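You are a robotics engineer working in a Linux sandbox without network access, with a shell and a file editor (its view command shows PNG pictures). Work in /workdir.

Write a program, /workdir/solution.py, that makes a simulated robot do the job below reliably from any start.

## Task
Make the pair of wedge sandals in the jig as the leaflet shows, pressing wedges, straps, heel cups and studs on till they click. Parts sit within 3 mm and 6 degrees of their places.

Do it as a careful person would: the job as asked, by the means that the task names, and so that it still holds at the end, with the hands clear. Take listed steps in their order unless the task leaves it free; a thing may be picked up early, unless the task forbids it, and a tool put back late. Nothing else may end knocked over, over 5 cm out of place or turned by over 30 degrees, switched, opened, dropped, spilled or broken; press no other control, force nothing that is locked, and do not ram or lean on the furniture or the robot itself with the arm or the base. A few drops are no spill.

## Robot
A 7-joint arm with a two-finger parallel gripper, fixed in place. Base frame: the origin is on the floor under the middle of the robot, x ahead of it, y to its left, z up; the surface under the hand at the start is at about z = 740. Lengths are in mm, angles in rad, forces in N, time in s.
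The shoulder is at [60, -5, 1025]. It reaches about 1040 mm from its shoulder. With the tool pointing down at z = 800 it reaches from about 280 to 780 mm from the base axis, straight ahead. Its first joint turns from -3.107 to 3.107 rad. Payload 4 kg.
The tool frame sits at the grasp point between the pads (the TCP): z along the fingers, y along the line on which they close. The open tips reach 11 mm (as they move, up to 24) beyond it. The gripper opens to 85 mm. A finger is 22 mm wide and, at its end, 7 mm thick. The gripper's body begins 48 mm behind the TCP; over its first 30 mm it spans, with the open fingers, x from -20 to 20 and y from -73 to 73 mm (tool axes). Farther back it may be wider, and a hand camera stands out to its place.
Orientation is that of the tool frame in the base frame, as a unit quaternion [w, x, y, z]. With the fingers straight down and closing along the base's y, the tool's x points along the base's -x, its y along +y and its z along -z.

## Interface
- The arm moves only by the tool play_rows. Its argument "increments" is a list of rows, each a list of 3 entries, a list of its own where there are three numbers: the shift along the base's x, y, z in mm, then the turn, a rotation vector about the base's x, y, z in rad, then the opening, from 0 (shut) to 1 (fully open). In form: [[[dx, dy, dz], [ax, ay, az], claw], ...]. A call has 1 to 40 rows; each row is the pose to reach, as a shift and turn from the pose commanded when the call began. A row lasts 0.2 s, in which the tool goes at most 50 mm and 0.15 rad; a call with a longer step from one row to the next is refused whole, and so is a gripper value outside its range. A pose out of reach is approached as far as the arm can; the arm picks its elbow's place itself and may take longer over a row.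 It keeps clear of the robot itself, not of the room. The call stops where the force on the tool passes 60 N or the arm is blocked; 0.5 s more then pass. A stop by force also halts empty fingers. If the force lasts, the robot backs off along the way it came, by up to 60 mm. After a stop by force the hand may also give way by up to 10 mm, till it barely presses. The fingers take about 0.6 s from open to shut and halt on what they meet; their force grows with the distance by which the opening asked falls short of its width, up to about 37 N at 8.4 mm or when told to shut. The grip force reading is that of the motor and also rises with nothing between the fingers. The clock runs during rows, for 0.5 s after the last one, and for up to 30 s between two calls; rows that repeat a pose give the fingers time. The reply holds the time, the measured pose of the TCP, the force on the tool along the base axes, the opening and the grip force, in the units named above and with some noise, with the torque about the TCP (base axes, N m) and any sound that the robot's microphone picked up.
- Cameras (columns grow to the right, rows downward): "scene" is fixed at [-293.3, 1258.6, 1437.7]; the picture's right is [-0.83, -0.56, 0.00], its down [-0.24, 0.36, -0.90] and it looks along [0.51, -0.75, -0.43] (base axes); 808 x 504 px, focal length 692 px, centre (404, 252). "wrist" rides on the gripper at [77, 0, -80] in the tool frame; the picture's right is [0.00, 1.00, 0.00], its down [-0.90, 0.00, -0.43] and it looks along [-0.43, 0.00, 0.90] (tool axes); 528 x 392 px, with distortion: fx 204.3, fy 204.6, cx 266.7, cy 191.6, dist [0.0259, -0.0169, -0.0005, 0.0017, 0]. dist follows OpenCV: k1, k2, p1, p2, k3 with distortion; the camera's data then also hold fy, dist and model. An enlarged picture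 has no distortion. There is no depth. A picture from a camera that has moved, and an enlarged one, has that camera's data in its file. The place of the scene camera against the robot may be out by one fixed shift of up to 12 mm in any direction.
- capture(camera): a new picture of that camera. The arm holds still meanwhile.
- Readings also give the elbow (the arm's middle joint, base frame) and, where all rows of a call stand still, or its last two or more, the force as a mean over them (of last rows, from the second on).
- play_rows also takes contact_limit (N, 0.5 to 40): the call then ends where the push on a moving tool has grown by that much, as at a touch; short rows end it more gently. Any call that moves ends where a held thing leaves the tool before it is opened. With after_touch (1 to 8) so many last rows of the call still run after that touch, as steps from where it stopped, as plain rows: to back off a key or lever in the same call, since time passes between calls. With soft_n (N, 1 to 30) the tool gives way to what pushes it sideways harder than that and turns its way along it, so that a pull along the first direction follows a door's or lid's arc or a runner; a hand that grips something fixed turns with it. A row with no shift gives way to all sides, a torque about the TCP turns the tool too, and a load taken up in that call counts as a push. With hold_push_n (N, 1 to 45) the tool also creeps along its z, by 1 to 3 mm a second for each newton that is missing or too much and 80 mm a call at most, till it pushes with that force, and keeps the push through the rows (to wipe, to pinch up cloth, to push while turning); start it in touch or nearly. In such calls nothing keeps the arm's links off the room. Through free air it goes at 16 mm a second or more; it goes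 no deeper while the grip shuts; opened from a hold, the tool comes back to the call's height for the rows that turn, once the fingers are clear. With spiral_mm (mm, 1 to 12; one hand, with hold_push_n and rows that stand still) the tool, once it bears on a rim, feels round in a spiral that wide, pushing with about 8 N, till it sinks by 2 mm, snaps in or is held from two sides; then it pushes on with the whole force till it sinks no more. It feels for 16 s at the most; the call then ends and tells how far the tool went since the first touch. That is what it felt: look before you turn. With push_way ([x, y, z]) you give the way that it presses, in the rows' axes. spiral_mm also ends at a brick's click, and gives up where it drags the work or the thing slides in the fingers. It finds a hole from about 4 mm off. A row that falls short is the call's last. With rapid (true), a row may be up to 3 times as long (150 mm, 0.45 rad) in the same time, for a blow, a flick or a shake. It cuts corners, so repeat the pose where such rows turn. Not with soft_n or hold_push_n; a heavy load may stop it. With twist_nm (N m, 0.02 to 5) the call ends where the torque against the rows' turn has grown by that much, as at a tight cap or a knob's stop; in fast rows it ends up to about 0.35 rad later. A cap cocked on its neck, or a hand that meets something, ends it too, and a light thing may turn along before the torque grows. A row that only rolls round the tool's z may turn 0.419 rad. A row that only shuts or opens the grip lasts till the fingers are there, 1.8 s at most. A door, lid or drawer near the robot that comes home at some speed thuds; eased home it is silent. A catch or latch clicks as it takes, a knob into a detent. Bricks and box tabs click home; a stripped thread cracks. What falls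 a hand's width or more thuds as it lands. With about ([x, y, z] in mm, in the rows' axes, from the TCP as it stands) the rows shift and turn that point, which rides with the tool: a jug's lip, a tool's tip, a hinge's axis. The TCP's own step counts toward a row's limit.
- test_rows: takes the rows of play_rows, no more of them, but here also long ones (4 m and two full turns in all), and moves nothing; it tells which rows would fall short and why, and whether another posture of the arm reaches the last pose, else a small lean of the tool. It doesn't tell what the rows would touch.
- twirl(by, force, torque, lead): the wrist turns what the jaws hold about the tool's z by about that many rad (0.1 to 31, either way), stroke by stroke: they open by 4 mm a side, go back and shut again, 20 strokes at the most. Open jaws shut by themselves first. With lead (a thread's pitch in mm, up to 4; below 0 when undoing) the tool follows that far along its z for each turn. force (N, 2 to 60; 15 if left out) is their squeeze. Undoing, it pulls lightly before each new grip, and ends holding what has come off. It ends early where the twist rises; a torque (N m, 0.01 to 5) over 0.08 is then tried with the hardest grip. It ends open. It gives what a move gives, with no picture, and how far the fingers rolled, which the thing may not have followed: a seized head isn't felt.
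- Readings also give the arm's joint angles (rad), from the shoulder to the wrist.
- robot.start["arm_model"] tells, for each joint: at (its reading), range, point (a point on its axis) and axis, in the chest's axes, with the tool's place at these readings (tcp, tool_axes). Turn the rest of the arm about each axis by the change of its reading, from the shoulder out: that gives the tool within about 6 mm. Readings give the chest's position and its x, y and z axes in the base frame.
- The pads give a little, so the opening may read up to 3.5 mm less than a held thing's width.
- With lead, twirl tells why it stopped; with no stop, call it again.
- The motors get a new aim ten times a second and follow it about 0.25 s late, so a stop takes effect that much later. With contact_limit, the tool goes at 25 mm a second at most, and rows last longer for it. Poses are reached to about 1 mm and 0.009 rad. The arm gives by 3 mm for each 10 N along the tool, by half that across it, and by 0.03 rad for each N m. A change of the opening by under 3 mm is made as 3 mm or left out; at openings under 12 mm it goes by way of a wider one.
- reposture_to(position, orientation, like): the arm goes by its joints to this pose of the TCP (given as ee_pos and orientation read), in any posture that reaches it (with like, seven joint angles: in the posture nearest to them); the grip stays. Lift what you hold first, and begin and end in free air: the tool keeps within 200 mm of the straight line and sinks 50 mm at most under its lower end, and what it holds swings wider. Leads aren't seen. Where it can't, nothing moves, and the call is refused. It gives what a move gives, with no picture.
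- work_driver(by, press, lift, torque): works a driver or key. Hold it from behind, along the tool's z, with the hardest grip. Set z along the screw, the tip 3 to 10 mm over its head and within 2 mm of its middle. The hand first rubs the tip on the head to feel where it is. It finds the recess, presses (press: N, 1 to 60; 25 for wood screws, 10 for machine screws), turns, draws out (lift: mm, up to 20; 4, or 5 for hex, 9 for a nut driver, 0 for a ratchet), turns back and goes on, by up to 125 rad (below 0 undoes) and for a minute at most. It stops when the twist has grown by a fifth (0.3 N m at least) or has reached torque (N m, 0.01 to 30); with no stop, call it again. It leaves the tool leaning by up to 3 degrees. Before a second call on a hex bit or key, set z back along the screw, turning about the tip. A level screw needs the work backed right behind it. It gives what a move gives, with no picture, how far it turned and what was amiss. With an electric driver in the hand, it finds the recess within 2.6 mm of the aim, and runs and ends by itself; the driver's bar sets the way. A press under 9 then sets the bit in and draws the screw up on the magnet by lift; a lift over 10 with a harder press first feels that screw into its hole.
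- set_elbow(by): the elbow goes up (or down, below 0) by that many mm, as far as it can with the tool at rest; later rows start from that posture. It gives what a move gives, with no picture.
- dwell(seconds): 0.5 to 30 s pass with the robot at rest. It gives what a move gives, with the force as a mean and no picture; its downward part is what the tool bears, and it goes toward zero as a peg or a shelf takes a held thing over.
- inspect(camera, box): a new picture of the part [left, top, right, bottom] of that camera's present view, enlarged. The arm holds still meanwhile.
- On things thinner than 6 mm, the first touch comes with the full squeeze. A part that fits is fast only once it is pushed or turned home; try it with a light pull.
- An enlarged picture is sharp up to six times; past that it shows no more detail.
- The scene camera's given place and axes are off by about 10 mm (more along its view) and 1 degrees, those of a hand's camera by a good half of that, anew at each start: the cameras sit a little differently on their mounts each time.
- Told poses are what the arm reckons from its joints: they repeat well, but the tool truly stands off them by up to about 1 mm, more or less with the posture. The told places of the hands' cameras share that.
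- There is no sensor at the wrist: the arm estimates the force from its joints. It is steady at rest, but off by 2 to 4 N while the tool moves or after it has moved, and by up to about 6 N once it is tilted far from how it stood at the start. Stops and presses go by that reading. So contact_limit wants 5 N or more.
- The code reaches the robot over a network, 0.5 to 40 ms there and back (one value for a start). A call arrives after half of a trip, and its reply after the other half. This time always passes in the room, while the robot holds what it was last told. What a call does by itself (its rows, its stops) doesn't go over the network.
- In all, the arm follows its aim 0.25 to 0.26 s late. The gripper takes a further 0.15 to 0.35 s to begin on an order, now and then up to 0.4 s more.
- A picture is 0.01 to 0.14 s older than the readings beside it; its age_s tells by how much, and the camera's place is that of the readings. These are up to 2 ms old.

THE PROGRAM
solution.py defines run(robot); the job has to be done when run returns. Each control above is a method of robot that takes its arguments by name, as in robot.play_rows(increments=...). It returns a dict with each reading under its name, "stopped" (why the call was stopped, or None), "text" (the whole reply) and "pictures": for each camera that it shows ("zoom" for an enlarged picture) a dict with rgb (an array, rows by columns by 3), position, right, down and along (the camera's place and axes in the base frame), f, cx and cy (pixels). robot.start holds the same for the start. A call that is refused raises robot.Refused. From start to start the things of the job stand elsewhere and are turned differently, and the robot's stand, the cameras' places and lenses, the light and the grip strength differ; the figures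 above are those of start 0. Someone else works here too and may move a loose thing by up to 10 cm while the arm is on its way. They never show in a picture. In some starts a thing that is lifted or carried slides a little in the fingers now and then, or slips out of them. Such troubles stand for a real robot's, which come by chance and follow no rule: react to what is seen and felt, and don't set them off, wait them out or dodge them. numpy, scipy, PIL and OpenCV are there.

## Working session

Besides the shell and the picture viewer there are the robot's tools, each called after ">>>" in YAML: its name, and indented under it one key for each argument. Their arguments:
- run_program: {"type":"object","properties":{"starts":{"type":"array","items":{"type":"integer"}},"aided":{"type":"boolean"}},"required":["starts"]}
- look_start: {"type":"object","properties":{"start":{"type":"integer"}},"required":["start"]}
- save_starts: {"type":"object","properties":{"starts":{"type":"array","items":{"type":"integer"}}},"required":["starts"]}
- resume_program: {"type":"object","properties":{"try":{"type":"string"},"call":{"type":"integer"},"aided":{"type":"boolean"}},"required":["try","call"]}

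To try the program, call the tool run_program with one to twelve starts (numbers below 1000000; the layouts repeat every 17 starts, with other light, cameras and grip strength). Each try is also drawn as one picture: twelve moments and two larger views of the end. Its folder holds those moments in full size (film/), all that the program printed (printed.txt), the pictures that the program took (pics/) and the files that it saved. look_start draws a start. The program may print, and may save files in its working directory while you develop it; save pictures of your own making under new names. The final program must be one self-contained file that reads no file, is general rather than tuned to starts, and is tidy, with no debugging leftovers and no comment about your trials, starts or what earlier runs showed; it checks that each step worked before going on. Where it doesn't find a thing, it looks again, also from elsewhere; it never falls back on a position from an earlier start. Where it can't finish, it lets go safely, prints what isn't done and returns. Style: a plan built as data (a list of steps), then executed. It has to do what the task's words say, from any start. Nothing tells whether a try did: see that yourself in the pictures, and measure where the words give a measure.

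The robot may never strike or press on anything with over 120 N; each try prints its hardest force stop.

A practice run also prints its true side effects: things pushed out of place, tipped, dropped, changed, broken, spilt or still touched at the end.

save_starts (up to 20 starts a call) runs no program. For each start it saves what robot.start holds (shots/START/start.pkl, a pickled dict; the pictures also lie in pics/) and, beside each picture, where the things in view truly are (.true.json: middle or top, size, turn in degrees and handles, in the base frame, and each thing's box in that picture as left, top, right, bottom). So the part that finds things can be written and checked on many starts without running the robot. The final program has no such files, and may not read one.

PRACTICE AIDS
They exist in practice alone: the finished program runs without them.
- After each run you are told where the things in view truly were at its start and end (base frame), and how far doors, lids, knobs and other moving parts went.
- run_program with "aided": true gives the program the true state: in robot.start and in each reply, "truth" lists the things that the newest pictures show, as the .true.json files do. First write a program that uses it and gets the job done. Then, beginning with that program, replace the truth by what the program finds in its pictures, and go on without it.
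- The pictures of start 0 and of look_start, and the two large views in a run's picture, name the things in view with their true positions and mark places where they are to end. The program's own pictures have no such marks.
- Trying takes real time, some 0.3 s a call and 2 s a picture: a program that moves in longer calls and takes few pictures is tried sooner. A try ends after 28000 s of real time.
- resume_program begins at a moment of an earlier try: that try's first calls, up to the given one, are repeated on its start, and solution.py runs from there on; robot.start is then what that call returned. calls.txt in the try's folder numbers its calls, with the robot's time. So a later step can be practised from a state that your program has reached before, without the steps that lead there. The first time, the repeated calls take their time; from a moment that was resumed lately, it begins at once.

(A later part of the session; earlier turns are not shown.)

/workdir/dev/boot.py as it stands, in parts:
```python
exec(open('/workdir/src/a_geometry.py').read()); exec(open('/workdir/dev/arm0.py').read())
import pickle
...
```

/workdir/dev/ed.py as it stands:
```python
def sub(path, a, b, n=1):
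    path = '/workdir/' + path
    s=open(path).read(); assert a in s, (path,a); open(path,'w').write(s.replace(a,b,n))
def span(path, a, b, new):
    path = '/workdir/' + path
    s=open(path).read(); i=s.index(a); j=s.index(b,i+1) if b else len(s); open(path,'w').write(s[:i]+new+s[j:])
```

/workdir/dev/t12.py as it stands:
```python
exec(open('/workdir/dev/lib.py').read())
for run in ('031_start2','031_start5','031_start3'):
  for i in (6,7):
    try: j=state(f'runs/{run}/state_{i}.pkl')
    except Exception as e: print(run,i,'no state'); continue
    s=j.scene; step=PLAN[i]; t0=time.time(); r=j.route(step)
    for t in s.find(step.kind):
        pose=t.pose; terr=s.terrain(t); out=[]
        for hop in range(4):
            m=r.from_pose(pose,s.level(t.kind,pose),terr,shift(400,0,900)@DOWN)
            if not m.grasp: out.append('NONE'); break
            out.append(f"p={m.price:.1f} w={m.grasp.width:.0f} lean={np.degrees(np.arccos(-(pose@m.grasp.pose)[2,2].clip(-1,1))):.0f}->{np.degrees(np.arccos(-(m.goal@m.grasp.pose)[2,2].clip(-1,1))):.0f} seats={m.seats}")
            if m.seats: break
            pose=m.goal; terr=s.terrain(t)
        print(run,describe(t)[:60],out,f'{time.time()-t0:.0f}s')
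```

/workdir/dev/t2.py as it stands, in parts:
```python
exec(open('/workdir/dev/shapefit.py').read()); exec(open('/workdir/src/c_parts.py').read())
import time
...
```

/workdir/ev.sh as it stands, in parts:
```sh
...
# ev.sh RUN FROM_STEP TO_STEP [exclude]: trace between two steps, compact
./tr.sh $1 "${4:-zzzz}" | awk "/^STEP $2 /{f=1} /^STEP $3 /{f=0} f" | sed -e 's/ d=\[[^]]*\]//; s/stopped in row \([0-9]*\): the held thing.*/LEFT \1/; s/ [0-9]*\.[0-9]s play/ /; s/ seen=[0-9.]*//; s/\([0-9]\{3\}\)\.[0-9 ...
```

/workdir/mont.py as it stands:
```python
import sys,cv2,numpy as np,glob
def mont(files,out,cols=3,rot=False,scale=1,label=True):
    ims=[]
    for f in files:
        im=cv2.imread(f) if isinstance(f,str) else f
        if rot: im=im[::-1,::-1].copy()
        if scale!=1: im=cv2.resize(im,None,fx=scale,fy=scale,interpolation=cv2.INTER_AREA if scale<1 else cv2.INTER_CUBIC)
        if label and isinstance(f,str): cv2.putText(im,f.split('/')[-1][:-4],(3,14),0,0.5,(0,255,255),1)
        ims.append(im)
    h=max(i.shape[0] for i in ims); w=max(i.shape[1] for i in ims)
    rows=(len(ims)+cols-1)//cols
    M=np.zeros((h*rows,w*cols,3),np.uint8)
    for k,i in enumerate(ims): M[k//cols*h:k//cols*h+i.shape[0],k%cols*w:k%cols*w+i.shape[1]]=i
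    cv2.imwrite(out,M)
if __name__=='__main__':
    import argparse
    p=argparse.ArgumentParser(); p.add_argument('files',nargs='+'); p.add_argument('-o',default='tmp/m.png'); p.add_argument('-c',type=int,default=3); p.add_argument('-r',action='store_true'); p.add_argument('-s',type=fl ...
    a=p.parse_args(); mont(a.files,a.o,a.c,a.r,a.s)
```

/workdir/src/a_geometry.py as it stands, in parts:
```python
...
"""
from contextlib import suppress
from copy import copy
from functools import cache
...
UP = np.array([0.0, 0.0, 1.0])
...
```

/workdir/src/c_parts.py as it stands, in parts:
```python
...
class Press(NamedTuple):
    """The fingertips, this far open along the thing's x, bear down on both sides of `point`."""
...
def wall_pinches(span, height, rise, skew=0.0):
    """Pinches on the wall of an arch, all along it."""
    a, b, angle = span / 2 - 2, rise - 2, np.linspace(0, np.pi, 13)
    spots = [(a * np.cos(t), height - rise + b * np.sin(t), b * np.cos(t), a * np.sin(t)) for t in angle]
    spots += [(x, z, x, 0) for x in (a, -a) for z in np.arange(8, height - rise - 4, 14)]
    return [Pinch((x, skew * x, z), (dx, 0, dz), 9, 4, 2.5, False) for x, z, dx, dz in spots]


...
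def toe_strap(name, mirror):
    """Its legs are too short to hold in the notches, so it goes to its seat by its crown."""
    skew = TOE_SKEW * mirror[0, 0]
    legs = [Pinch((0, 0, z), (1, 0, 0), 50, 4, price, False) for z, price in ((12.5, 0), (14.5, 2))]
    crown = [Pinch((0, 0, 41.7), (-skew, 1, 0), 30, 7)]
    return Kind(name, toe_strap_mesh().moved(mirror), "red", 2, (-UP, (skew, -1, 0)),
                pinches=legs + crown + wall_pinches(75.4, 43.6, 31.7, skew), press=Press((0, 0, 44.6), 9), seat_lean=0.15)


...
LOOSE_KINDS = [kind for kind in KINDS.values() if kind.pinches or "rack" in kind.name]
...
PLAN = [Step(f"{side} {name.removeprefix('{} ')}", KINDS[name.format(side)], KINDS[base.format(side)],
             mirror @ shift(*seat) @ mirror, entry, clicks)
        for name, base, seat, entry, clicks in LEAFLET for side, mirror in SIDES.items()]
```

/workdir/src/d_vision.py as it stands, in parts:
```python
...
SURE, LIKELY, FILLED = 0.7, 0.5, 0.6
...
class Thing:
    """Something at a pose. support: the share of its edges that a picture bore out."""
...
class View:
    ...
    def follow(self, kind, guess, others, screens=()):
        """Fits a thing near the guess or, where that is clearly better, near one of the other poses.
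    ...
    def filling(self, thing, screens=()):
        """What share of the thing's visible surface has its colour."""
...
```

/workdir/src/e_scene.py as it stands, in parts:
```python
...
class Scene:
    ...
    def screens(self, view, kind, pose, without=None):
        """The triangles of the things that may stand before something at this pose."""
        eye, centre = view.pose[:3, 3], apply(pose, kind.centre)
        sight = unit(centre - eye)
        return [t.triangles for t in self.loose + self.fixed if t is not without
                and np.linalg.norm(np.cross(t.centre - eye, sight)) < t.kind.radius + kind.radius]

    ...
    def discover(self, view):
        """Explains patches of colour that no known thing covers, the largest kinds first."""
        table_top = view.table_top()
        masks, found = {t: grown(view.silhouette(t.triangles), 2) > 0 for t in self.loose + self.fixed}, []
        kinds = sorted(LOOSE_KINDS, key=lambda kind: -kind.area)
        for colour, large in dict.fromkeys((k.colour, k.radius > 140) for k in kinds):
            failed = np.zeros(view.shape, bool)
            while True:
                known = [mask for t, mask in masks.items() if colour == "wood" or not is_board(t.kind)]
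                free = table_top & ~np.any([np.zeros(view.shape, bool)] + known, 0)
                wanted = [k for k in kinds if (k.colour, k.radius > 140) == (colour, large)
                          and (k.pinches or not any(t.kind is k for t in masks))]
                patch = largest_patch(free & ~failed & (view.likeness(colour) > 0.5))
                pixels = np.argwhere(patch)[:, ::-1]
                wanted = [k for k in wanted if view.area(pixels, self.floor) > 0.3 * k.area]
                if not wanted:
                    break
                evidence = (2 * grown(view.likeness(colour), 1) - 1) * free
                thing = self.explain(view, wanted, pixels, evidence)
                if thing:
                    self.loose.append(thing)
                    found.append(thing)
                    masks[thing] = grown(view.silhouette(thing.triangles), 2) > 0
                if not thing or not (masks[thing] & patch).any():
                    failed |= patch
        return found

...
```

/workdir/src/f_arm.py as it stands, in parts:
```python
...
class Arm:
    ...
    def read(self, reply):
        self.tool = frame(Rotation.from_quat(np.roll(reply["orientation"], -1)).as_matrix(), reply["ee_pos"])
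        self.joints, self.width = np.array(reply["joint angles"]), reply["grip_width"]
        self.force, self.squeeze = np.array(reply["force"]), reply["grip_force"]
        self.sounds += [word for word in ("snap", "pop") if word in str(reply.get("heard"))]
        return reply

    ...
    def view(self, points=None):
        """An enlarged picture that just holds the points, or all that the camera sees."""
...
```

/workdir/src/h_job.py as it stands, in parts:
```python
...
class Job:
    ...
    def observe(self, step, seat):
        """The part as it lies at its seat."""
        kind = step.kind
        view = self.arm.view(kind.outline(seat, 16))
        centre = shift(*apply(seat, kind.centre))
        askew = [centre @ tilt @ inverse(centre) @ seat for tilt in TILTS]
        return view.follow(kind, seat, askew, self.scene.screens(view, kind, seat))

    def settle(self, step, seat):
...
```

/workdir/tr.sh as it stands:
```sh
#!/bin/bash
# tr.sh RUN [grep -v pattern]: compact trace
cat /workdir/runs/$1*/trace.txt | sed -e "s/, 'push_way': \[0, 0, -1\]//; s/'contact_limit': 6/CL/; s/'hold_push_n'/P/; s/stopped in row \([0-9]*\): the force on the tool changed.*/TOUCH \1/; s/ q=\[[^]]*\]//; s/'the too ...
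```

View /workdir/runs/033_start6/film.png

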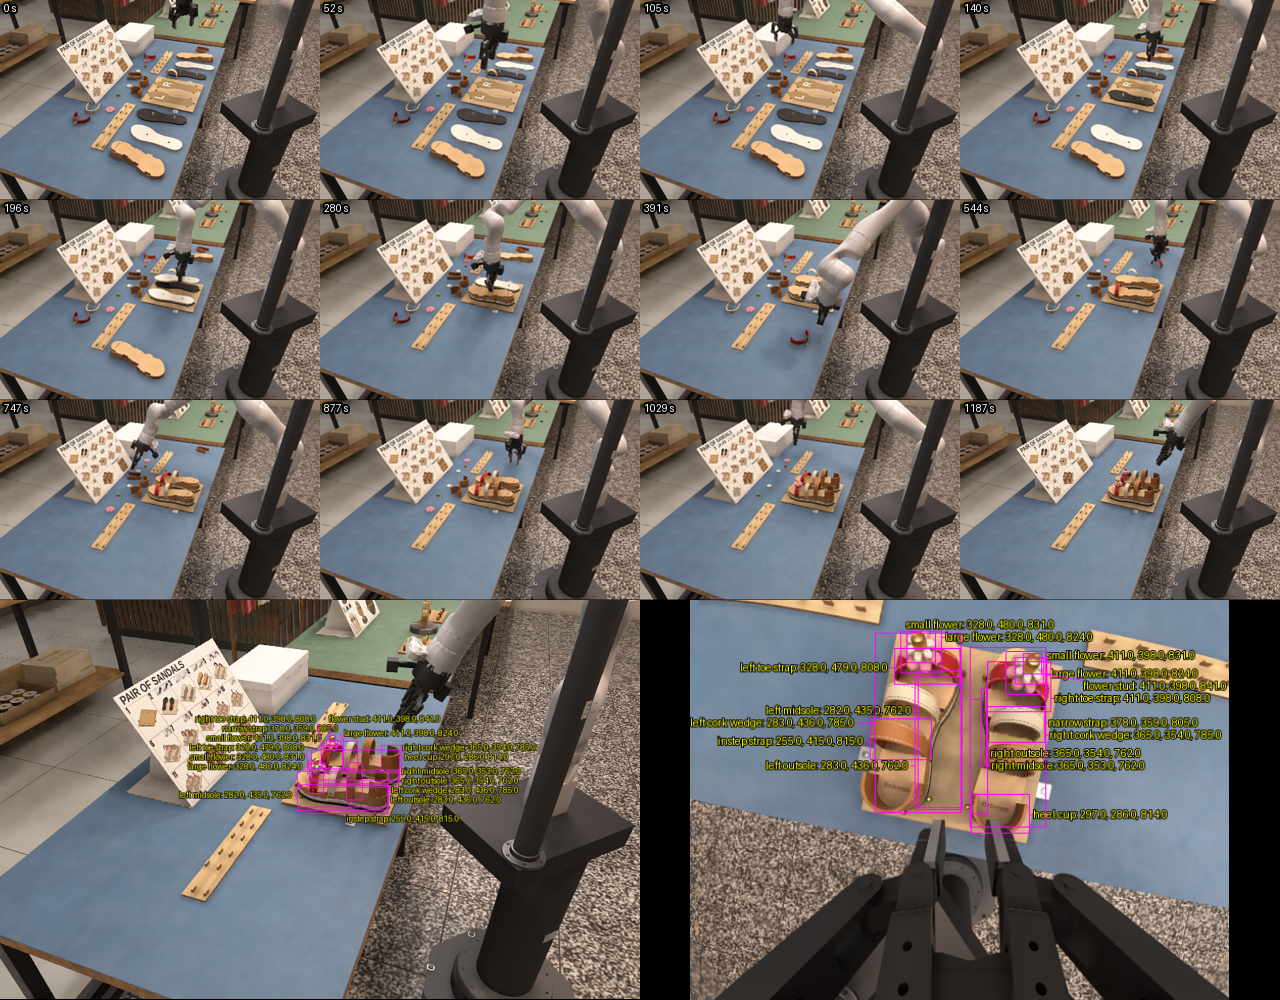

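```bash
cd /workdir; for s in 2 6 7; do echo == $s; ./tr.sh 033_start$s | grep -B7 -A12 '^!! [lr]' | sed -e 's/ d=\[[^]]*\]//; s/stopped in row \([0-9]*\): the held thing.*/LEFT \1/; s/ [0-9]*\.[0-9]s play/ /; s/ seen=[0-9.]*//; s/\([0-9]\{3\}\)\.[0-9]*/\1/g' | cut -c1-130; done
```

```text
== 2
 + stud c=[ 745 -205 746] yaw=6.5 tilt=0.0 sup=0.52
 - stud c=[ 744 -203 746] yaw=7.7 tilt=0.0 sup=0.48
 #30 [6] p=[607, -467, 1039] F=[0.0, 0.4, 0.5] w=85.3/0 
STEP 0 left outsole call=31 t=74 cpu=28
 #32 [19] p=[387, 186, 859] F=[0.8, -0.9, 0.9] w=68.5/0 
 PICK left outsole c=[395 180 752] yaw=-89.5 tilt=0.0 sup=0.94 w=57.5 lean=0 goal=[387 185 760]
 #34 [5] p=[387, 185, 794] F=[-0.2, 0.0, 2.0] w=68.5/0 
!! left outsole: the part has moved
 #36 [9] p=[387, 185, 909] F=[-0.7, 0.2, -0.1] w=68.0/0 
 #37 [5] p=[370, 45.9, 928] F=[0.3, 1.2, 0.7] w=71.3/0 
 SEEN [-0.27 0.18 -7.03] [0.07 0.09 0.05] mis=7.2 sup=0.85
 #39 [5] p=[375, 185, 983] F=[0.9, -0.9, 1.6] w=71.3/0 
 + left outsole c=[347 198 752 ] yaw=-89.1 tilt=0.0 sup=0.93
 - left outsole c=[395 180 752] yaw=-89.5 tilt=0.0 sup=0.00
 #41 [4] p=[327, 202, 860] F=[0.4, -0.5, 1.6] w=64.4/0 
 PICK left outsole c=[346 198 752] yaw=-89.2 tilt=0.0 sup=0.92 w=54.1 lean=0 goal=[326 202 761 ]
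 #43 [5] p=[326, 202, 795] F=[1.8, -0.6, 2.8] w=64.0/0 
 #45 [8] {CL} p=[326, 201, 761] F=[0.6, -0.6, 1.2] w=64.0/0 
 #46 [1] p=[326, 202, 764] F=[-0.8, -2.2, 7.5] w=32.8/19 
 #47 [4] p=[326, 202, 786] F=[0.3, 1.3, -0.2] w=32.3/19 
== 6
 PICK left wedge c=[ -0.5 713 757] yaw=125 tilt=0.0 sup=0.84 w=54.7 lean=13 goal=[ 16.62 719 762]
 #108 [4] p=[16.9, 719, 808] F=[0.8, 0.6, 3.4] w=64.8/0 
 #110 [16] {CL} p=[16.8, 719, 758] F=[0.6, -2.4, 8.1] w=64.8/0 
 #111 [2] p=[16.6, 718, 760] F=[2.1, -1.0, 0.0] w=64.8/0 
 #112 [1] p=[16.5, 719, 760] F=[0.0, -0.3, 3.1] w=55.2/37 
 #113 [4] p=[16.8, 719, 785] F=[0.5, -0.5, -0.5] w=55.2/37 
 #114 [21] p=[49.0, 703, 821] F=[0.3, 0.0, 1.4] w=0.0/0 LEFT 4
!! left wedge: LEFT 4
 #115 [1] p=[49.2, 703, 822] F=[0.3, 0.4, 1.2] w=65.2/0 
 #116 [7] p=[49.4, 703, 910] F=[0.5, 0.3, 1.1] w=65.2/0 
 #117 [21] p=[12.0, 654, 980] F=[1.5, 0.6, 2.0] w=70.0/0 
 + left wedge c=[ -3.6 706 757] yaw=125 tilt=0.1 sup=0.80
 #119 [21] p=[12.8, 710, 867] F=[1.7, -0.9, 2.4] w=65.2/0 
 #120 [2] p=[14.1, 713, 861] F=[0.9, 0.4, 2.1] w=65.2/0 
 + left toe strap c=[310 865 751] yaw=-139 tilt=88.8 sup=0.69
 - left toe strap c=[311 866 751 ] yaw=-140 tilt=88.0 sup=0.67
 PICK left wedge c=[ -2.9 706 757] yaw=125 tilt=0.0 sup=0.83 w=54.7 lean=13 goal=[ 14.21 712 762]
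 #122 [4] p=[14.5, 712, 808] F=[0.2, 0.5, 3.0] w=65.2/0 
 #124 [16] {CL} p=[13.8, 713, 758] F=[0.2, -1.3, 5.9] w=65.7/1 
 #125 [2] p=[14.8, 712, 759] F=[0.1, 0.9, 1.9] w=65.2/0 
--
 #235 [11] p=[743, 372, 840] F=[1.2, -1.4, 0.3] w=19.2/0 
 PICK right toe strap c=[740 362 754] yaw=-138 tilt=78.4 sup=0.76 w=9.1 lean=27 goal=[743 371 774]
 #237 [3] p=[743, 371, 810] F=[-0.3, -0.3, 0.6] w=19.2/0 
 #239 [8] {CL} p=[743, 371, 774] F=[0.4, -0.4, 3.0] w=19.2/0 
 #240 [1] p=[743, 371, 774] F=[0.2, -0.3, 3.4] w=7.6/38 
 #241 [4] p=[744, 371, 799] F=[0.8, -0.2, -0.9] w=7.6/38 
 #242 [21] p=[151, 612, 827] F=[0.4, -0.3, 1.4] w=0.0/29 LEFT 17
!! right toe strap: LEFT 17
 #243 [1] p=[152, 612, 827] F=[2.5, -0.6, 1.8] w=18.8/0 
 #244 [7] p=[151, 612, 910] F=[0.6, -0.5, 0.7] w=18.8/0 
 #245 [5] p=[133, 554, 980] F=[1.0, -0.7, 2.1] w=70.4/0 
 + right toe strap c=[276 579 750] yaw=-120 tilt=90.0 sup=0.71
 #247 [6] p=[280, 597, 837] F=[0.5, -1.1, 1.0] w=15.5/0 
 PICK right toe strap c=[277 579 750] yaw=-120 tilt=90.0 sup=0.74 w=5.7 lean=4 goal=[280 598 771]
 #249 [3] p=[280, 598, 801] F=[-0.4, 0.6, 3.4] w=15.5/0 
 #251 [7] {CL} p=[280, 599, 771] F=[1.7, 0.9, 3.4] w=15.3/0 
 #252 [1] p=[280, 599, 771] F=[1.4, -0.1, 3.2] w=6.9/36 
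 #253 [4] p=[280, 598, 796] F=[-0.4, 0.2, 2.0] w=6.9/37 
 #254 [18] p=[535, 151, 790] F=[0.0, -0.2, 1.9] w=6.9/37 
 load sup=0.67 moved [-0.05 -0.97 0.29] [-0.5 0.1 0.5]
--
 #546 [1] p=[328, 481, 844] F=[2.3, 0.0, 1.9] w=53.6/0 
 #547 [4] p=[328, 482, 889] F=[1.2, -2.0, 0.1] w=53.6/0 
 SEEN [-0.4 -0.28 0.73] [ 0.03 -0.08 0.95] mis=0.9 sup=0.80
STEP 15 right large flower call=548 t=1020 cpu=227
 #549 [16] p=[721, 378, 815] F=[-0.2, -1.1, 1.2] w=53.6/0 
 #551 [19] p=[685, 331, 880] F=[1.6, 0.3, 0.7] w=53.6/0 
 - narrow strap c=[673 308 797] yaw=-34.2 tilt=82.2 sup=0.00
!! right large flower: the large flower can't be taken
 #553 [3] p=[685, 331, 909] F=[1.0, -0.4, 1.2] w=53.6/0 
 #554 [4] p=[630, 274, 979] F=[1.6, 0.6, 0.6] w=70.8/0 
 HUNT narrow strap 8s narrow strap c=[710 269 772] yaw=135 tilt=1.5 sup=0.62
 + small flower c=[613 476 743 ] yaw=-18.5 tilt=0.0 sup=0.69
 + large flower c=[717 378 743] yaw=3.9 tilt=0.0 sup=0.70
 + narrow strap c=[710 269 772] yaw=135 tilt=1.5 sup=0.62
 - small flower c=[613 476 743 ] yaw=41.4 tilt=0.0 sup=0.68
 - large flower c=[717 378 743] yaw=3.9 tilt=0.0 sup=0.69
 #556 [19] p=[721, 378, 815] F=[0.6, -0.3, 1.9] w=53.6/0 
 PICK large flower c=[716 378 743] yaw=3.7 tilt=0.1 sup=0.79 w=44.0 lean=13 goal=[721 379 764]
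 #558 [3] p=[721, 379, 782] F=[0.7, -0.5, 1.4] w=53.6/0 
 #560 [10] {CL} p=[721, 379, 760] F=[-0.6, -1.3, 2.8] w=53.6/0 TOUCH 10
== 7
 #101 [13] p=[429, 521, 862] F=[2.9, 0.1, -2.4] w=64.3/0 
 PICK left wedge c=[450 514 757] yaw=-90.1 tilt=0.0 sup=0.86 w=54.1 lean=0 goal=[429 519 763]
 #103 [4] p=[430, 520, 805] F=[1.5, -1.7, -0.9] w=64.3/0 
 #105 [10] {CL} p=[429, 519, 762] F=[-0.7, -0.6, 0.1] w=64.3/0 
 #106 [1] p=[430, 520, 762] F=[-0.6, -0.2, -1.2] w=54.7/41 
 #107 [4] p=[429, 520, 788] F=[-0.2, 0.4, -4.1] w=54.7/41 
 #108 [13] p=[461, 445, 821] F=[-1.0, 0.8, -1.5] w=0.0/20 LEFT 4
!! left wedge: LEFT 4
 #109 [1] p=[461, 445, 821] F=[-1.6, 0.6, -1.4] w=63.9/0 
 #110 [7] p=[461, 445, 909] F=[0.5, -0.4, -1.5] w=63.9/0 
 #111 [3] p=[429, 424, 984] F=[1.6, 0.9, -0.7] w=70.0/0 
 + left wedge c=[455 509 757] yaw=-85.3 tilt=0.0 sup=0.79
 #113 [5] p=[434, 513, 862] F=[2.4, 1.8, -2.8] w=63.9/0 
 PICK left wedge c=[454 509 757] yaw=-85.3 tilt=0.0 sup=0.86 w=54.1 lean=0 goal=[434 513 763]
 #115 [4] p=[434, 513, 806] F=[1.0, -0.3, -1.4] w=63.9/0 
 #117 [10] {CL} p=[434, 513, 763] F=[0.4, -1.1, -1.4] w=63.9/0 
 #118 [1] p=[434, 513, 763] F=[0.0, -1.7, -0.9] w=54.7/42 
 #119 [4] p=[434, 513, 789] F=[0.7, -0.6, -3.9] w=54.7/41 
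 #120 [13] p=[438, 162, 816] F=[-0.8, 1.4, -1.0] w=54.7/41 
 load sup=0.80 moved [-0.16 0.23 -0.35] [-0. 0.3 -0. ]
```

```bash
cd /workdir; cat > tmp/e.py <<'EOF'
exec(open('/workdir/dev/ed.py').read())
sub('src/c_parts.py','''"red", 2, (-UP, (skew, -1, 0)),
                pinches=legs + crown + wall_pinches(75.4, 43.6, 31.7, skew), press=Press((0, 0, 44.6), 9), seat_lean=0.15)''',
'''"red", 1, (-UP, (skew, -1, 0)), [(-skew, 1, 0)],
                legs + crown + wall_pinches(75.4, 43.6, 31.7, skew), Press((0, 0, 44.6), 9), seat_lean=0.15)''')
sub('src/h_job.py','''        return view.follow(kind, seat, askew, self.scene.screens(view, kind, seat))
''','''        screens = self.scene.screens(view, kind, seat)
        part = view.follow(kind, seat, askew, screens)
        return part if view.filling(part, screens) > FILLED / 2 else Thing(kind, seat, 0.0)
''')
sub('src/e_scene.py','''        kinds = sorted(LOOSE_KINDS, key=lambda kind: -kind.area)
''','''        seated = Counter(t.kind for t in self.fixed)
        kinds = sorted((k for k in LOOSE_KINDS if seated[k] < max(NEEDED[k], 1)), key=lambda kind: -kind.area)
''')
sub('src/a_geometry.py','from contextlib import suppress\n','from collections import Counter\nfrom contextlib import suppress\n')
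open('src/c_parts.py','a').write('NEEDED = Counter(step.kind for step in PLAN)\n')
EOF
python3 tmp/e.py; tail -5 src/c_parts.py; python3 dev/t12.py; ./steps.sh 0 20
```

```text
)
PLAN = [Step(f"{side} {name.removeprefix('{} ')}", KINDS[name.format(side)], KINDS[base.format(side)],
             mirror @ shift(*seat) @ mirror, entry, clicks)
        for name, base, seat, entry, clicks in LEAFLET for side, mirror in SIDES.items()]
NEEDED = Counter(step.kind for step in PLAN)
031_start2 left toe strap   c=[649.3 519.1 750.5] yaw=-145.3 tilt=90.0  ['p=26.9 w=6 lean=14->14 seats=False', 'p=18.2 w=75 lean=53->38 seats=False', 'p=2.3 w=22 lean=0->0 seats=True'] 5s
031_start2 7 no state
031_start5 left toe strap   c=[175.7 842.6 750.8] yaw=-29.5 tilt=90.0 s ['p=21.1 w=75 lean=53->38 seats=False', 'p=1.5 w=22 lean=0->0 seats=True'] 3s
031_start5 left toe strap   c=[766.1 326.2 751.6] yaw=-151.6 tilt=90.9  ['p=26.9 w=6 lean=7->8 seats=False', 'p=18.2 w=75 lean=53->38 seats=False', 'p=1.5 w=22 lean=0->0 seats=True'] 4s
031_start3 left toe strap   c=[772.  597.6 750.9] yaw=152.7 tilt=90.0 s ['p=28.6 w=8 lean=39->39 seats=False', 'p=18.1 w=75 lean=53->38 seats=False', 'p=2.2 w=22 lean=0->0 seats=True'] 3s
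031_start3 right toe strap  c=[ 696.9 -121.3  750.9] yaw=-149.7 tilt=90 ['p=19.1 w=75 lean=53->38 seats=False', 'p=2.2 w=22 lean=0->0 seats=True'] 3s
1980 solution.py
```

>>> run_program:
  starts: [8,9,10,11,12,14,15,16]

```text
start 8: the program ran to its end; ended at 1084 s after 648 calls; force stops 0; side effects: none; picture: runs/034_start8/film.png
truly, at the start (base frame, mm): left outsole middle [430.0, 298.0, 752.0], turned 87.0 degrees; left midsole middle [433.0, 412.0, 744.0], turned -95.0 degrees; large flower middle [660.0, 169.0, 743.0], turned -76.0 degrees; small flower middle [751.0, 360.0, 743.0], turned 55.0 degrees; right outsole middle [425.0, -91.0, 752.0], turned -86.0 degrees; right midsole middle [455.0, -213.0, 744.0], turned -87.0 degrees; large flower middle [640.0, -13.0, 743.0], turned -90.0 degrees; small flower middle [752.0, -27.0, 743.0], turned -108.0 degrees; left cork wedge middle [454.0, 572.0, 758.0], turned -64.0 degrees; left toe strap middle [672.0, 410.0, 753.0], turned 62.0 degrees; narrow strap middle [741.0, 203.0, 749.0], turned 81.0 degrees; instep strap middle [635.0, 147.0, 754.0], turned 16.0 degrees; heel cup middle [731.0, 91.0, 761.0], turned -27.0 degrees; flower stud middle [678.0, 299.0, 746.0], turned -118.0 degrees; right cork wedge middle [455.0, -384.0, 758.0], turned 125.0 degrees; right toe strap middle [674.0, -171.0, 751.0], turned -98.0 degrees
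truly, at the end (base frame, mm): left outsole middle [458.0, 159.0, 762.0], turned -89.0 degrees; left midsole middle [459.0, 159.0, 762.0], turned -90.0 degrees; large flower middle [522.0, 159.0, 824.0], turned -89.0 degrees; small flower middle [522.0, 43.0, 831.0], turned -151.0 degrees; right outsole middle [459.0, 42.0, 762.0], turned -90.0 degrees; right midsole middle [459.0, 42.0, 762.0], turned -90.0 degrees; large flower middle [521.0, 42.0, 824.0], turned -91.0 degrees; small flower middle [522.0, 158.0, 831.0], turned -90.0 degrees; left cork wedge middle [458.0, 159.0, 785.0], turned -89.0 degrees; left toe strap middle [521.0, 159.0, 808.0], turned -89.0 degrees; narrow strap middle [472.0, 37.0, 805.0], turned -90.0 degrees; instep strap middle [425.0, 37.0, 815.0], turned -90.0 degrees; heel cup middle [363.0, 40.0, 814.0], turned -90.0 degrees; flower stud middle [521.0, 159.0, 841.0], turned -119.0 degrees; right cork wedge middle [459.0, 42.0, 785.0], turned -90.0 degrees; right toe strap middle [522.0, 42.0, 808.0], turned -90.0 degrees
right small flower: stopped in row 11: the held thing left the tool; the commanded pose is now the measured one
Both sandals are made.

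start 9: the program ran to its end; ended at 1153 s after 690 calls; force stops 0; side effects: none; picture: runs/034_start9/film.png
truly, at the start (base frame, mm): left outsole middle [427.0, 285.0, 752.0], turned -81.0 degrees; left midsole middle [441.0, 414.0, 744.0], turned -91.0 degrees; large flower middle [702.0, 520.0, 743.0], turned 180.0 degrees; small flower middle [737.0, 16.0, 743.0], turned 82.0 degrees; right outsole middle [429.0, -85.0, 752.0], turned -94.0 degrees; right midsole middle [441.0, -211.0, 744.0], turned -89.0 degrees; large flower middle [640.0, -13.0, 743.0], turned -90.0 degrees; small flower middle [657.0, 140.0, 743.0], turned 62.0 degrees; left cork wedge middle [427.0, 600.0, 758.0], turned -40.0 degrees; left toe strap middle [623.0, 614.0, 753.0], turned 130.0 degrees; narrow strap middle [682.0, 224.0, 749.0], turned 123.0 degrees; instep strap middle [821.0, 393.0, 750.0], turned -120.0 degrees; heel cup middle [715.0, -174.0, 761.0], turned 43.0 degrees; flower stud middle [693.0, 286.0, 746.0], turned -55.0 degrees; right cork wedge middle [425.0, -396.0, 758.0], turned -11.0 degrees; right toe strap middle [552.0, -405.0, 751.0], turned -99.0 degrees
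truly, at the end (base frame, mm): left outsole middle [459.0, 157.0, 762.0], turned -90.0 degrees; left midsole middle [459.0, 157.0, 762.0], turned -91.0 degrees; large flower middle [522.0, 43.0, 824.0], turned 168.0 degrees; small flower middle [522.0, 43.0, 831.0], turned 89.0 degrees; right outsole middle [459.0, 43.0, 762.0], turned -90.0 degrees; right midsole middle [459.0, 43.0, 762.0], turned -90.0 degrees; large flower middle [522.0, 155.0, 824.0], turned -142.0 degrees; small flower middle [522.0, 155.0, 831.0], turned 89.0 degrees; left cork wedge middle [459.0, 157.0, 785.0], turned -91.0 degrees; left toe strap middle [522.0, 155.0, 808.0], turned -91.0 degrees; narrow strap middle [472.0, 161.0, 805.0], turned -91.0 degrees; instep strap middle [425.0, 39.0, 815.0], turned -90.0 degrees; heel cup middle [363.0, 160.0, 814.0], turned -91.0 degrees; flower stud middle [522.0, 155.0, 841.0], turned -66.0 degrees; right cork wedge middle [459.0, 43.0, 785.0], turned -90.0 degrees; right toe strap middle [522.0, 43.0, 808.0], turned -90.0 degrees
Both sandals are made.

start 10: the program ran to its end; ended at 707 s after 366 calls; force stops 0; side effects: none; picture: runs/034_start10/film.png
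truly, at the start (base frame, mm): left outsole middle [391.0, 281.0, 752.0], turned -91.0 degrees; left midsole middle [393.0, 407.0, 744.0], turned -83.0 degrees; large flower middle [672.0, -53.0, 743.0], turned -44.0 degrees; small flower middle [684.0, 196.0, 743.0], turned 170.0 degrees; right outsole middle [400.0, -103.0, 752.0], turned -90.0 degrees; right midsole middle [400.0, -209.0, 744.0], turned -90.0 degrees; large flower middle [589.0, 142.0, 743.0], turned 100.0 degrees; small flower middle [705.0, -170.0, 743.0], turned 180.0 degrees; left cork wedge middle [338.0, 610.0, 758.0], turned 16.0 degrees; left toe strap middle [513.0, 579.0, 755.0], turned -63.0 degrees; narrow strap middle [660.0, 477.0, 749.0], turned -95.0 degrees; instep strap middle [585.0, 362.0, 755.0], turned -159.0 degrees; heel cup middle [707.0, 392.0, 761.0], turned 71.0 degrees; flower stud middle [608.0, 230.0, 746.0], turned -72.0 degrees; right cork wedge middle [409.0, -387.0, 758.0], turned 158.0 degrees; right toe strap middle [571.0, -115.0, 760.0], turned 82.0 degrees
truly, at the end (base frame, mm): left outsole middle [408.0, 157.0, 762.0], turned -91.0 degrees; left midsole middle [407.0, 157.0, 762.0], turned -90.0 degrees; large flower middle [672.0, -53.0, 743.0], turned -44.0 degrees; small flower middle [684.0, 196.0, 743.0], turned 170.0 degrees; right outsole middle [409.0, 42.0, 762.0], turned -90.0 degrees; right midsole middle [409.0, 42.0, 762.0], turned -90.0 degrees; large flower middle [589.0, 142.0, 743.0], turned 100.0 degrees; left cork wedge middle [408.0, 157.0, 785.0], turned -91.0 degrees; left toe strap middle [471.0, 155.0, 808.0], turned -91.0 degrees; narrow strap middle [421.0, 161.0, 805.0], turned -91.0 degrees; instep strap middle [585.0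, 362.0, 755.0], turned -159.0 degrees; heel cup middle [707.0, 392.0, 761.0], turned 71.0 degrees; right cork wedge middle [409.0, 42.0, 785.0], turned -90.0 degrees; right toe strap middle [472.0, 43.0, 808.0], turned -90.0 degrees; narrow strap middle [384.0, -152.0, 768.0], turned 33.0 degrees; instep strap middle [625.0, -230.0, 753.0], turned -19.0 degrees
right narrow strap: stopped in row 21: the held thing left the tool; the commanded pose is now the measured one
right narrow strap: the narrow strap can't be taken
right narrow strap: the narrow strap can't be taken
right narrow strap: the narrow strap can't be taken
right narrow strap: the narrow strap can't be taken
right narrow strap: the narrow strap can't be taken
right narrow strap: the narrow strap can't be taken
right narrow strap: the narrow strap can't be taken
Stopped: the right narrow strap would not go on
Not done: right narrow strap, left instep strap, right instep strap, left heel cup, right heel cup, left large flower, right large flower, left small flower, right small flower, left stud, right stud

start 11: the program ran to its end; ended at 736 s after 410 calls; force stops 0; side effects: none; picture: runs/034_start11/film.png
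truly, at the start (base frame, mm): left outsole middle [461.0, 242.0, 752.0], turned -95.0 degrees; left midsole middle [461.0, 384.0, 744.0], turned -87.0 degrees; large flower middle [652.0, 138.0, 743.0], turned 135.0 degrees; right outsole middle [461.0, -154.0, 752.0], turned -89.0 degrees; right midsole middle [447.0, -258.0, 744.0], turned -93.0 degrees; large flower middle [735.0, -29.0, 743.0], turned 57.0 degrees; small flower middle [649.0, -42.0, 743.0], turned -5.0 degrees; left cork wedge middle [437.0, 529.0, 758.0], turned -71.0 degrees; left toe strap middle [684.0, 324.0, 751.0], turned -104.0 degrees; narrow strap middle [632.0, 590.0, 749.0], turned 22.0 degrees; instep strap middle [723.0, 148.0, 780.0], turned 93.0 degrees; heel cup middle [747.0, -142.0, 761.0], turned -55.0 degrees; flower stud middle [744.0, 420.0, 746.0], turned -178.0 degrees; right cork wedge middle [450.0, -365.0, 758.0], turned -90.0 degrees; right toe strap middle [512.0, -510.0, 751.0], turned -93.0 degrees; narrow strap middle [619.0, -356.0, 754.0], turned -171.0 degrees
truly, at the end (base frame, mm): left outsole middle [458.0, 108.0, 762.0], turned -90.0 degrees; left midsole middle [458.0, 108.0, 762.0], turned -90.0 degrees; large flower middle [652.0, 138.0, 743.0], turned 135.0 degrees; small flower middle [699.0, 55.0, 743.0], turned 88.0 degrees; right outsole middle [459.0, -8.0, 762.0], turned -90.0 degrees; right midsole middle [458.0, -8.0, 762.0], turned -90.0 degrees; large flower middle [735.0, -29.0, 743.0], turned 57.0 degrees; small flower middle [649.0, -42.0, 743.0], turned -5.0 degrees; left cork wedge middle [458.0, 108.0, 785.0], turned -90.0 degrees; left toe strap middle [521.0, 107.0, 808.0], turned -90.0 degrees; narrow strap middle [555.0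, 222.0, 768.0], turned -68.0 degrees; instep strap middle [723.0, 148.0, 780.0], turned 93.0 degrees; heel cup middle [747.0, -142.0, 761.0], turned -55.0 degrees; right cork wedge middle [459.0, -8.0, 785.0], turned -90.0 degrees; right toe strap middle [522.0, -7.0, 808.0], turned -90.0 degrees; narrow strap middle [471.0, 112.0, 805.0], turned -90.0 degrees
left toe strap: stopped in row 5: the held thing left the tool; the commanded pose is now the measured one
left toe strap: stopped in row 21: the held thing left the tool; the commanded pose is now the measured one
right narrow strap: stopped in row 12: the held thing left the tool; the commanded pose is now the measured one
right narrow strap: the narrow strap can't be taken
right narrow strap: the narrow strap can't be taken
right narrow strap: the narrow strap can't be taken
right narrow strap: the narrow strap can't be taken
right narrow strap: the narrow strap does not keep its place
right narrow strap: the part has moved
right narrow strap: the part has moved
Stopped: the right narrow strap would not go on
Not done: right narrow strap, left instep strap, right instep strap, left heel cup, right heel cup, left large flower, right large flower, left small flower, right small flower, left stud, right stud

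start 12: the program ran to its end; ended at 938 s after 490 calls; force stops 0; side effects: none; picture: runs/034_start12/film.png
truly, at the start (base frame, mm): left outsole middle [444.0, 205.0, 752.0], turned -90.0 degrees; left midsole middle [457.0, 312.0, 744.0], turned -94.0 degrees; large flower middle [706.0, 114.0, 743.0], turned -137.0 degrees; small flower middle [735.0, -10.0, 743.0], turned -80.0 degrees; right outsole middle [436.0, -192.0, 752.0], turned -92.0 degrees; right midsole middle [464.0, -309.0, 744.0], turned -86.0 degrees; large flower middle [640.0, -113.0, 743.0], turned -90.0 degrees; left cork wedge middle [424.0, 468.0, 758.0], turned -116.0 degrees; left toe strap middle [738.0, 484.0, 751.0], turned 123.0 degrees; narrow strap middle [822.0, 303.0, 749.0], turned -24.0 degrees; instep strap middle [601.0, 387.0, 755.0], turned 22.0 degrees; heel cup middle [740.0, 212.0, 761.0], turned 36.0 degrees; flower stud middle [643.0, 40.0, 746.0], turned 6.0 degrees; right cork wedge middle [457.0, -464.0, 758.0], turned 72.0 degrees; right toe strap middle [719.0, -215.0, 751.0], turned 160.0 degrees; narrow strap middle [730.0, -336.0, 749.0], turned -94.0 degrees
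truly, at the end (base frame, mm): left outsole middle [459.0, 57.0, 762.0], turned -90.0 degrees; left midsole middle [458.0, 57.0, 762.0], turned -90.0 degrees; large flower middle [706.0, 114.0, 743.0], turned -137.0 degrees; small flower middle [735.0, -10.0, 743.0], turned -80.0 degrees; right outsole middle [459.0, -58.0, 762.0], turned -90.0 degrees; right midsole middle [459.0, -58.0, 762.0], turned -91.0 degrees; large flower middle [640.0, -113.0, 743.0], turned -90.0 degrees; small flower middle [753.0, -80.0, 743.0], turned -100.0 degrees; left cork wedge middle [459.0, 57.0, 785.0], turned -90.0 degrees; left toe strap middle [522.0, 56.0, 808.0], turned -90.0 degrees; narrow strap middle [472.0, -62.0, 805.0], turned -91.0 degrees; instep strap middle [528.0, -208.0, 767.0], turned 17.0 degrees; heel cup middle [740.0, 212.0, 761.0], turned 36.0 degrees; right cork wedge middle [459.0, -58.0, 785.0], turned -91.0 degrees; right toe strap middle [522.0, -58.0, 808.0], turned -91.0 degrees; narrow strap middle [472.0, 62.0, 805.0], turned -90.0 degrees
left narrow strap: the narrow strap does not keep its place
right narrow strap: stopped in row 4: the held thing left the tool; the commanded pose is now the measured one
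left instep strap: stopped in row 8: the held thing left the tool; the commanded pose is now the measured one
right instep strap: the instep strap can't be taken
right instep strap: the instep strap can't be taken
right instep strap: the instep strap can't be taken
right instep strap: the instep strap can't be taken
right instep strap: the instep strap can't be taken
right instep strap: the instep strap can't be taken
right instep strap: the instep strap can't be taken
right instep strap: the instep strap can't be taken
Stopped: the right instep strap would not go on
Not done: right instep strap, left heel cup, right heel cup, left large flower, right large flower, left small flower, right small flower, left stud, right stud

start 14: the program ran to its end; ended at 1272 s after 732 calls; force stops 0; side effects: none; picture: runs/034_start14/film.png
truly, at the start (base frame, mm): left outsole middle [360.0, 240.0, 752.0], turned -86.0 degrees; left midsole middle [390.0, 351.0, 744.0], turned -90.0 degrees; large flower middle [699.0, -56.0, 743.0], turned -146.0 degrees; small flower middle [667.0, 34.0, 743.0], turned 37.0 degrees; right outsole middle [394.0, -149.0, 752.0], turned -97.0 degrees; right midsole middle [400.0, -259.0, 744.0], turned -90.0 degrees; large flower middle [603.0, -20.0, 743.0], turned -79.0 degrees; small flower middle [679.0, 100.0, 743.0], turned 159.0 degrees; left cork wedge middle [430.0, 536.0, 758.0], turned 144.0 degrees; left toe strap middle [733.0, 457.0, 751.0], turned 123.0 degrees; narrow strap middle [599.0, 174.0, 752.0], turned 118.0 degrees; instep strap middle [635.0, 337.0, 752.0], turned 13.0 degrees; heel cup middle [659.0, 169.0, 761.0], turned -77.0 degrees; right cork wedge middle [418.0, -429.0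, 758.0], turned 41.0 degrees; right toe strap middle [715.0, -177.0, 751.0], turned -102.0 degrees; narrow strap middle [606.0, -166.0, 753.0], turned 103.0 degrees
truly, at the end (base frame, mm): left outsole middle [409.0, 108.0, 762.0], turned -90.0 degrees; left midsole middle [409.0, 108.0, 762.0], turned -90.0 degrees; large flower middle [472.0, -8.0, 824.0], turned -142.0 degrees; small flower middle [472.0, -8.0, 831.0], turned 29.0 degrees; right outsole middle [409.0, -8.0, 762.0], turned -90.0 degrees; right midsole middle [409.0, -8.0, 762.0], turned -91.0 degrees; large flower middle [471.0, 108.0, 824.0], turned -90.0 degrees; small flower middle [472.0, 108.0, 831.0], turned 150.0 degrees; left cork wedge middle [409.0, 108.0, 785.0], turned -90.0 degrees; left toe strap middle [472.0, 107.0, 808.0], turned -90.0 degrees; narrow strap middle [422.0, 113.0, 805.0], turned -90.0 degrees; instep strap middle [375.0, 112.0, 815.0], turned 90.0 degrees; heel cup middle [313.0, 110.0, 814.0], turned -90.0 degrees; flower stud middle [472.0, -8.0, 841.0], turned 82.0 degrees; right cork wedge middle [409.0, -8.0, 785.0], turned -91.0 degrees; right toe strap middle [472.0, -8.0, 808.0], turned -91.0 degrees
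right instep strap: stopped in row 6: the held thing left the tool; the commanded pose is now the measured one
right instep strap: the instep strap can't be taken
right small flower: the small flower can't be taken
Both sandals are made.

start 15: the program ran to its end; ended at 1066 s after 609 calls; force stops 0; side effects: none; picture: runs/034_start15/film.png
truly, at the start (base frame, mm): left outsole middle [394.0, 230.0, 752.0], turned -89.0 degrees; left midsole middle [390.0, 350.0, 744.0], turned -85.0 degrees; large flower middle [701.0, 317.0, 743.0], turned 46.0 degrees; right outsole middle [389.0, -156.0, 752.0], turned -87.0 degrees; right midsole middle [400.0, -259.0, 744.0], turned -90.0 degrees; large flower middle [600.0, -61.0, 743.0], turned -98.0 degrees; left cork wedge middle [372.0, 539.0, 758.0], turned 71.0 degrees; left toe strap middle [662.0, 210.0, 751.0], turned 30.0 degrees; narrow strap middle [617.0, 297.0, 752.0], turned -59.0 degrees; instep strap middle [543.0, 165.0, 780.0], turned 104.0 degrees; heel cup middle [603.0, 87.0, 761.0], turned 5.0 degrees; flower stud middle [497.0, -85.0, 746.0], turned -55.0 degrees; right cork wedge middle [390.0, -373.0, 758.0], turned -93.0 degrees; right toe strap middle [695.0, -381.0, 751.0], turned -163.0 degrees; narrow strap middle [644.0, -44.0, 753.0], turned -150.0 degrees; instep strap middle [677.0, -154.0, 750.0], turned 130.0 degrees
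truly, at the end (base frame, mm): left outsole middle [409.0, 109.0, 762.0], turned -90.0 degrees; left midsole middle [409.0, 109.0, 762.0], turned -90.0 degrees; large flower middle [472.0, -6.0, 824.0], turned 13.0 degrees; small flower middle [472.0, 108.0, 831.0], turned -90.0 degrees; right outsole middle [409.0, -8.0, 762.0], turned -89.0 degrees; right midsole middle [409.0, -8.0, 762.0], turned -89.0 degrees; large flower middle [472.0, 108.0, 824.0], turned -90.0 degrees; small flower middle [472.0, -6.0, 831.0], turned -149.0 degrees; left cork wedge middle [409.0, 109.0, 785.0], turned -90.0 degrees; left toe strap middle [472.0, 108.0, 808.0], turned -90.0 degrees; narrow strap middle [422.0, 114.0, 805.0], turned -90.0 degrees; instep strap middle [375.0, 114.0, 815.0], turned 90.0 degrees; heel cup middle [313.0, 111.0, 814.0], turned -90.0 degrees; flower stud middle [472.0, -6.0, 841.0], turned -38.0 degrees; right cork wedge middle [409.0, -8.0, 785.0], turned -89.0 degrees; right toe strap middle [472.0, -6.0, 808.0], turned -89.0 degrees
left heel cup: the fingers met something
Both sandals are made.

start 16: the program ran to its end; ended at 973 s after 592 calls; force stops 0; side effects: none; picture: runs/034_start16/film.png
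truly, at the start (base frame, mm): left outsole middle [392.0, 350.0, 752.0], turned -96.0 degrees; left midsole middle [400.0, 459.0, 744.0], turned -90.0 degrees; large flower middle [696.0, 219.0, 743.0], turned -40.0 degrees; small flower middle [658.0, 73.0, 743.0], turned 81.0 degrees; right outsole middle [401.0, -39.0, 752.0], turned -87.0 degrees; right midsole middle [400.0, -159.0, 744.0], turned -90.0 degrees; large flower middle [587.0, 39.0, 743.0], turned 98.0 degrees; small flower middle [591.0, 256.0, 743.0], turned 66.0 degrees; left cork wedge middle [391.0, 620.0, 758.0], turned -128.0 degrees; left toe strap middle [653.0, 594.0, 751.0], turned -77.0 degrees; narrow strap middle [708.0, 481.0, 749.0], turned -30.0 degrees; instep strap middle [675.0, 337.0, 750.0], turned 30.0 degrees; heel cup middle [591.0, 192.0, 761.0], turned -90.0 degrees; flower stud middle [668.0, -97.0, 746.0], turned -18.0 degrees; right cork wedge middle [454.0, -351.0, 758.0], turned -19.0 degrees; right toe strap middle [688.0, -193.0, 751.0], turned -77.0 degrees
truly, at the end (base frame, mm): left outsole middle [408.0, 208.0, 762.0], turned -91.0 degrees; left midsole middle [408.0, 208.0, 762.0], turned -91.0 degrees; large flower middle [471.0, 207.0, 824.0], turned -91.0 degrees; small flower middle [472.0, 207.0, 831.0], turned 89.0 degrees; right outsole middle [408.0, 92.0, 762.0], turned -90.0 degrees; right midsole middle [408.0, 93.0, 762.0], turned -90.0 degrees; large flower middle [471.0, 93.0, 824.0], turned 64.0 degrees; small flower middle [471.0, 94.0, 831.0], turned 89.0 degrees; left cork wedge middle [408.0, 208.0, 785.0], turned -91.0 degrees; left toe strap middle [471.0, 206.0, 808.0], turned 89.0 degrees; narrow strap middle [421.0, 212.0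, 805.0], turned -91.0 degrees; instep strap middle [374.0, 88.0, 815.0], turned 90.0 degrees; heel cup middle [313.0, 211.0, 814.0], turned -90.0 degrees; flower stud middle [471.0, 206.0, 841.0], turned -23.0 degrees; right cork wedge middle [408.0, 92.0, 785.0], turned -90.0 degrees; right toe strap middle [471.0, 93.0, 808.0], turned -90.0 degrees
left toe strap: stopped in row 4: the held thing left the tool; the commanded pose is now the measured one
Both sandals are made.
```

```bash
cd /workdir; f() { sed -e 's/ d=\[[^]]*\]//; s/stopped in row \([0-9]*\): the held thing.*/LEFT \1/; s/ [0-9]*\.[0-9]s play/ /; s/ seen=[0-9.]*//; s/\([0-9]\{3\}\)\.[0-9]*/\1/g' | cut -c1-120; }; for s in 10 11 12; do echo == $s; ./tr.sh 034_start$s 'w=[0-9.]*/[01] $' | awk '/^STEP (9|11) /{f=1} f' | grep 'narrow\|instep\|^!!\|^STEP' | f | tail -22; done; python3 mont.py $(for s in 10 11 12; do ls runs/034_start$s/pics/*zoom*.png | tail -2; done) -o tmp/a.png -c 3 -s 0.8
```

```text
== 10
STEP 9 right narrow strap call=291 t=500 cpu=88
 PICK narrow strap c=[ 623 -333 750] yaw=132 tilt=91.0 sup=0.85 w=59.7 lean=5 goal=[ 618 -338 765]
 PICK narrow strap c=[ 386 -411 748] yaw=119 tilt=90.0 sup=0.94 w=59.7 lean=52 goal=[ 388 -410 760]
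 PICK narrow strap c=[ 385 -409 768] yaw=90.0 tilt=0.0 sup=0.87 w=59.7 lean=0 goal=[ 384 -409 776 ]
!! right narrow strap: LEFT 21
 HUNT narrow strap 18s narrow strap c=[ 382 -151 766] yaw=32.9 tilt=164 sup=0.94
 + narrow strap c=[ 382 -151 766] yaw=32.9 tilt=164 sup=0.94
!! right narrow strap: the narrow strap can't be taken
!! right narrow strap: the narrow strap can't be taken
!! right narrow strap: the narrow strap can't be taken
!! right narrow strap: the narrow strap can't be taken
!! right narrow strap: the narrow strap can't be taken
!! right narrow strap: the narrow strap can't be taken
!! right narrow strap: the narrow strap can't be taken
!! Stopped: the right narrow strap would not go on
!! Not done: right narrow strap, left instep strap, right instep strap, left heel cup, right heel cup, left large flower
== 11
 + narrow strap c=[558 215 770] yaw=111 tilt=0.6 sup=0.64
 - narrow strap c=[558 215 770] yaw=111 tilt=0.6 sup=0.00
 + narrow strap c=[558 216 768] yaw=111 tilt=0.0 sup=0.72
 - narrow strap c=[558 216 768] yaw=111 tilt=0.0 sup=0.00
 + narrow strap c=[559 216 767] yaw=111 tilt=6.5 sup=0.66
 - narrow strap c=[559 216 767] yaw=111 tilt=6.5 sup=0.00
 + narrow strap c=[558 216 768] yaw=111 tilt=0.0 sup=0.72
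 - narrow strap c=[558 216 768] yaw=111 tilt=0.0 sup=0.00
!! right narrow strap: the narrow strap does not keep its place
 + narrow strap c=[555 223 767] yaw=112 tilt=7.2 sup=0.55
 - narrow strap c=[555 223 767] yaw=112 tilt=7.2 sup=0.00
 + narrow strap c=[555 223 766] yaw=111 tilt=0.2 sup=0.71
 - narrow strap c=[555 223 766] yaw=111 tilt=0.2 sup=0.00
 + narrow strap c=[559 215 768] yaw=111 tilt=0.0 sup=0.80
 - narrow strap c=[559 215 768] yaw=111 tilt=0.0 sup=0.00
 + narrow strap c=[556 224 768] yaw=112 tilt=0.0 sup=0.50
 PICK narrow strap c=[556 224 768] yaw=112 tilt=0.0 sup=0.18 w=59.7 lean=0 goal=[556 224 775 ]
!! right narrow strap: the part has moved
 PICK narrow strap c=[556 224 768] yaw=112 tilt=0.0 sup=0.19 w=59.7 lean=0 goal=[556 224 775 ]
!! right narrow strap: the part has moved
!! Stopped: the right narrow strap would not go on
!! Not done: right narrow strap, left instep strap, right instep strap, left heel cup, right heel cup, left large flower
== 12
!! right instep strap: the instep strap can't be taken
 - instep strap c=[ 514 -210 782 ] yaw=166 tilt=7.9 sup=0.00
 + instep strap c=[ 517 -205 779] yaw=167 tilt=0.0 sup=0.58
 + instep strap c=[ 540 -210 779] yaw=167 tilt=0.0 sup=0.75
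 - instep strap c=[ 540 -210 779] yaw=166 tilt=0.0 sup=0.63
!! right instep strap: the instep strap can't be taken
!! right instep strap: the instep strap can't be taken
 + instep strap c=[ 538 -213 792] yaw=167 tilt=5.3 sup=0.70
 - instep strap c=[ 540 -210 779] yaw=167 tilt=0.0 sup=0.49
 - instep strap c=[ 538 -213 792] yaw=167 tilt=5.3 sup=0.00
!! right instep strap: the instep strap can't be taken
 + instep strap c=[ 519 -206 779] yaw=167 tilt=0.0 sup=0.55
 + instep strap c=[ 541 -210 779] yaw=167 tilt=0.0 sup=0.69
 - instep strap c=[ 519 -206 779] yaw=167 tilt=0.0 sup=0.54
!! right instep strap: the instep strap can't be taken
 + instep strap c=[ 519 -201 779] yaw=167 tilt=0.0 sup=0.52
 + instep strap c=[ 539 -210 779] yaw=166 tilt=7.5 sup=0.78
 - instep strap c=[ 516 -204 779] yaw=167 tilt=0.0 sup=0.49
 - instep strap c=[ 540 -211 779] yaw=167 tilt=0.1 sup=0.42
!! right instep strap: the instep strap can't be taken
!! Stopped: the right instep strap would not go on
!! Not done: right instep strap, left heel cup, right heel cup, left large flower, right large flower, left small flower
```

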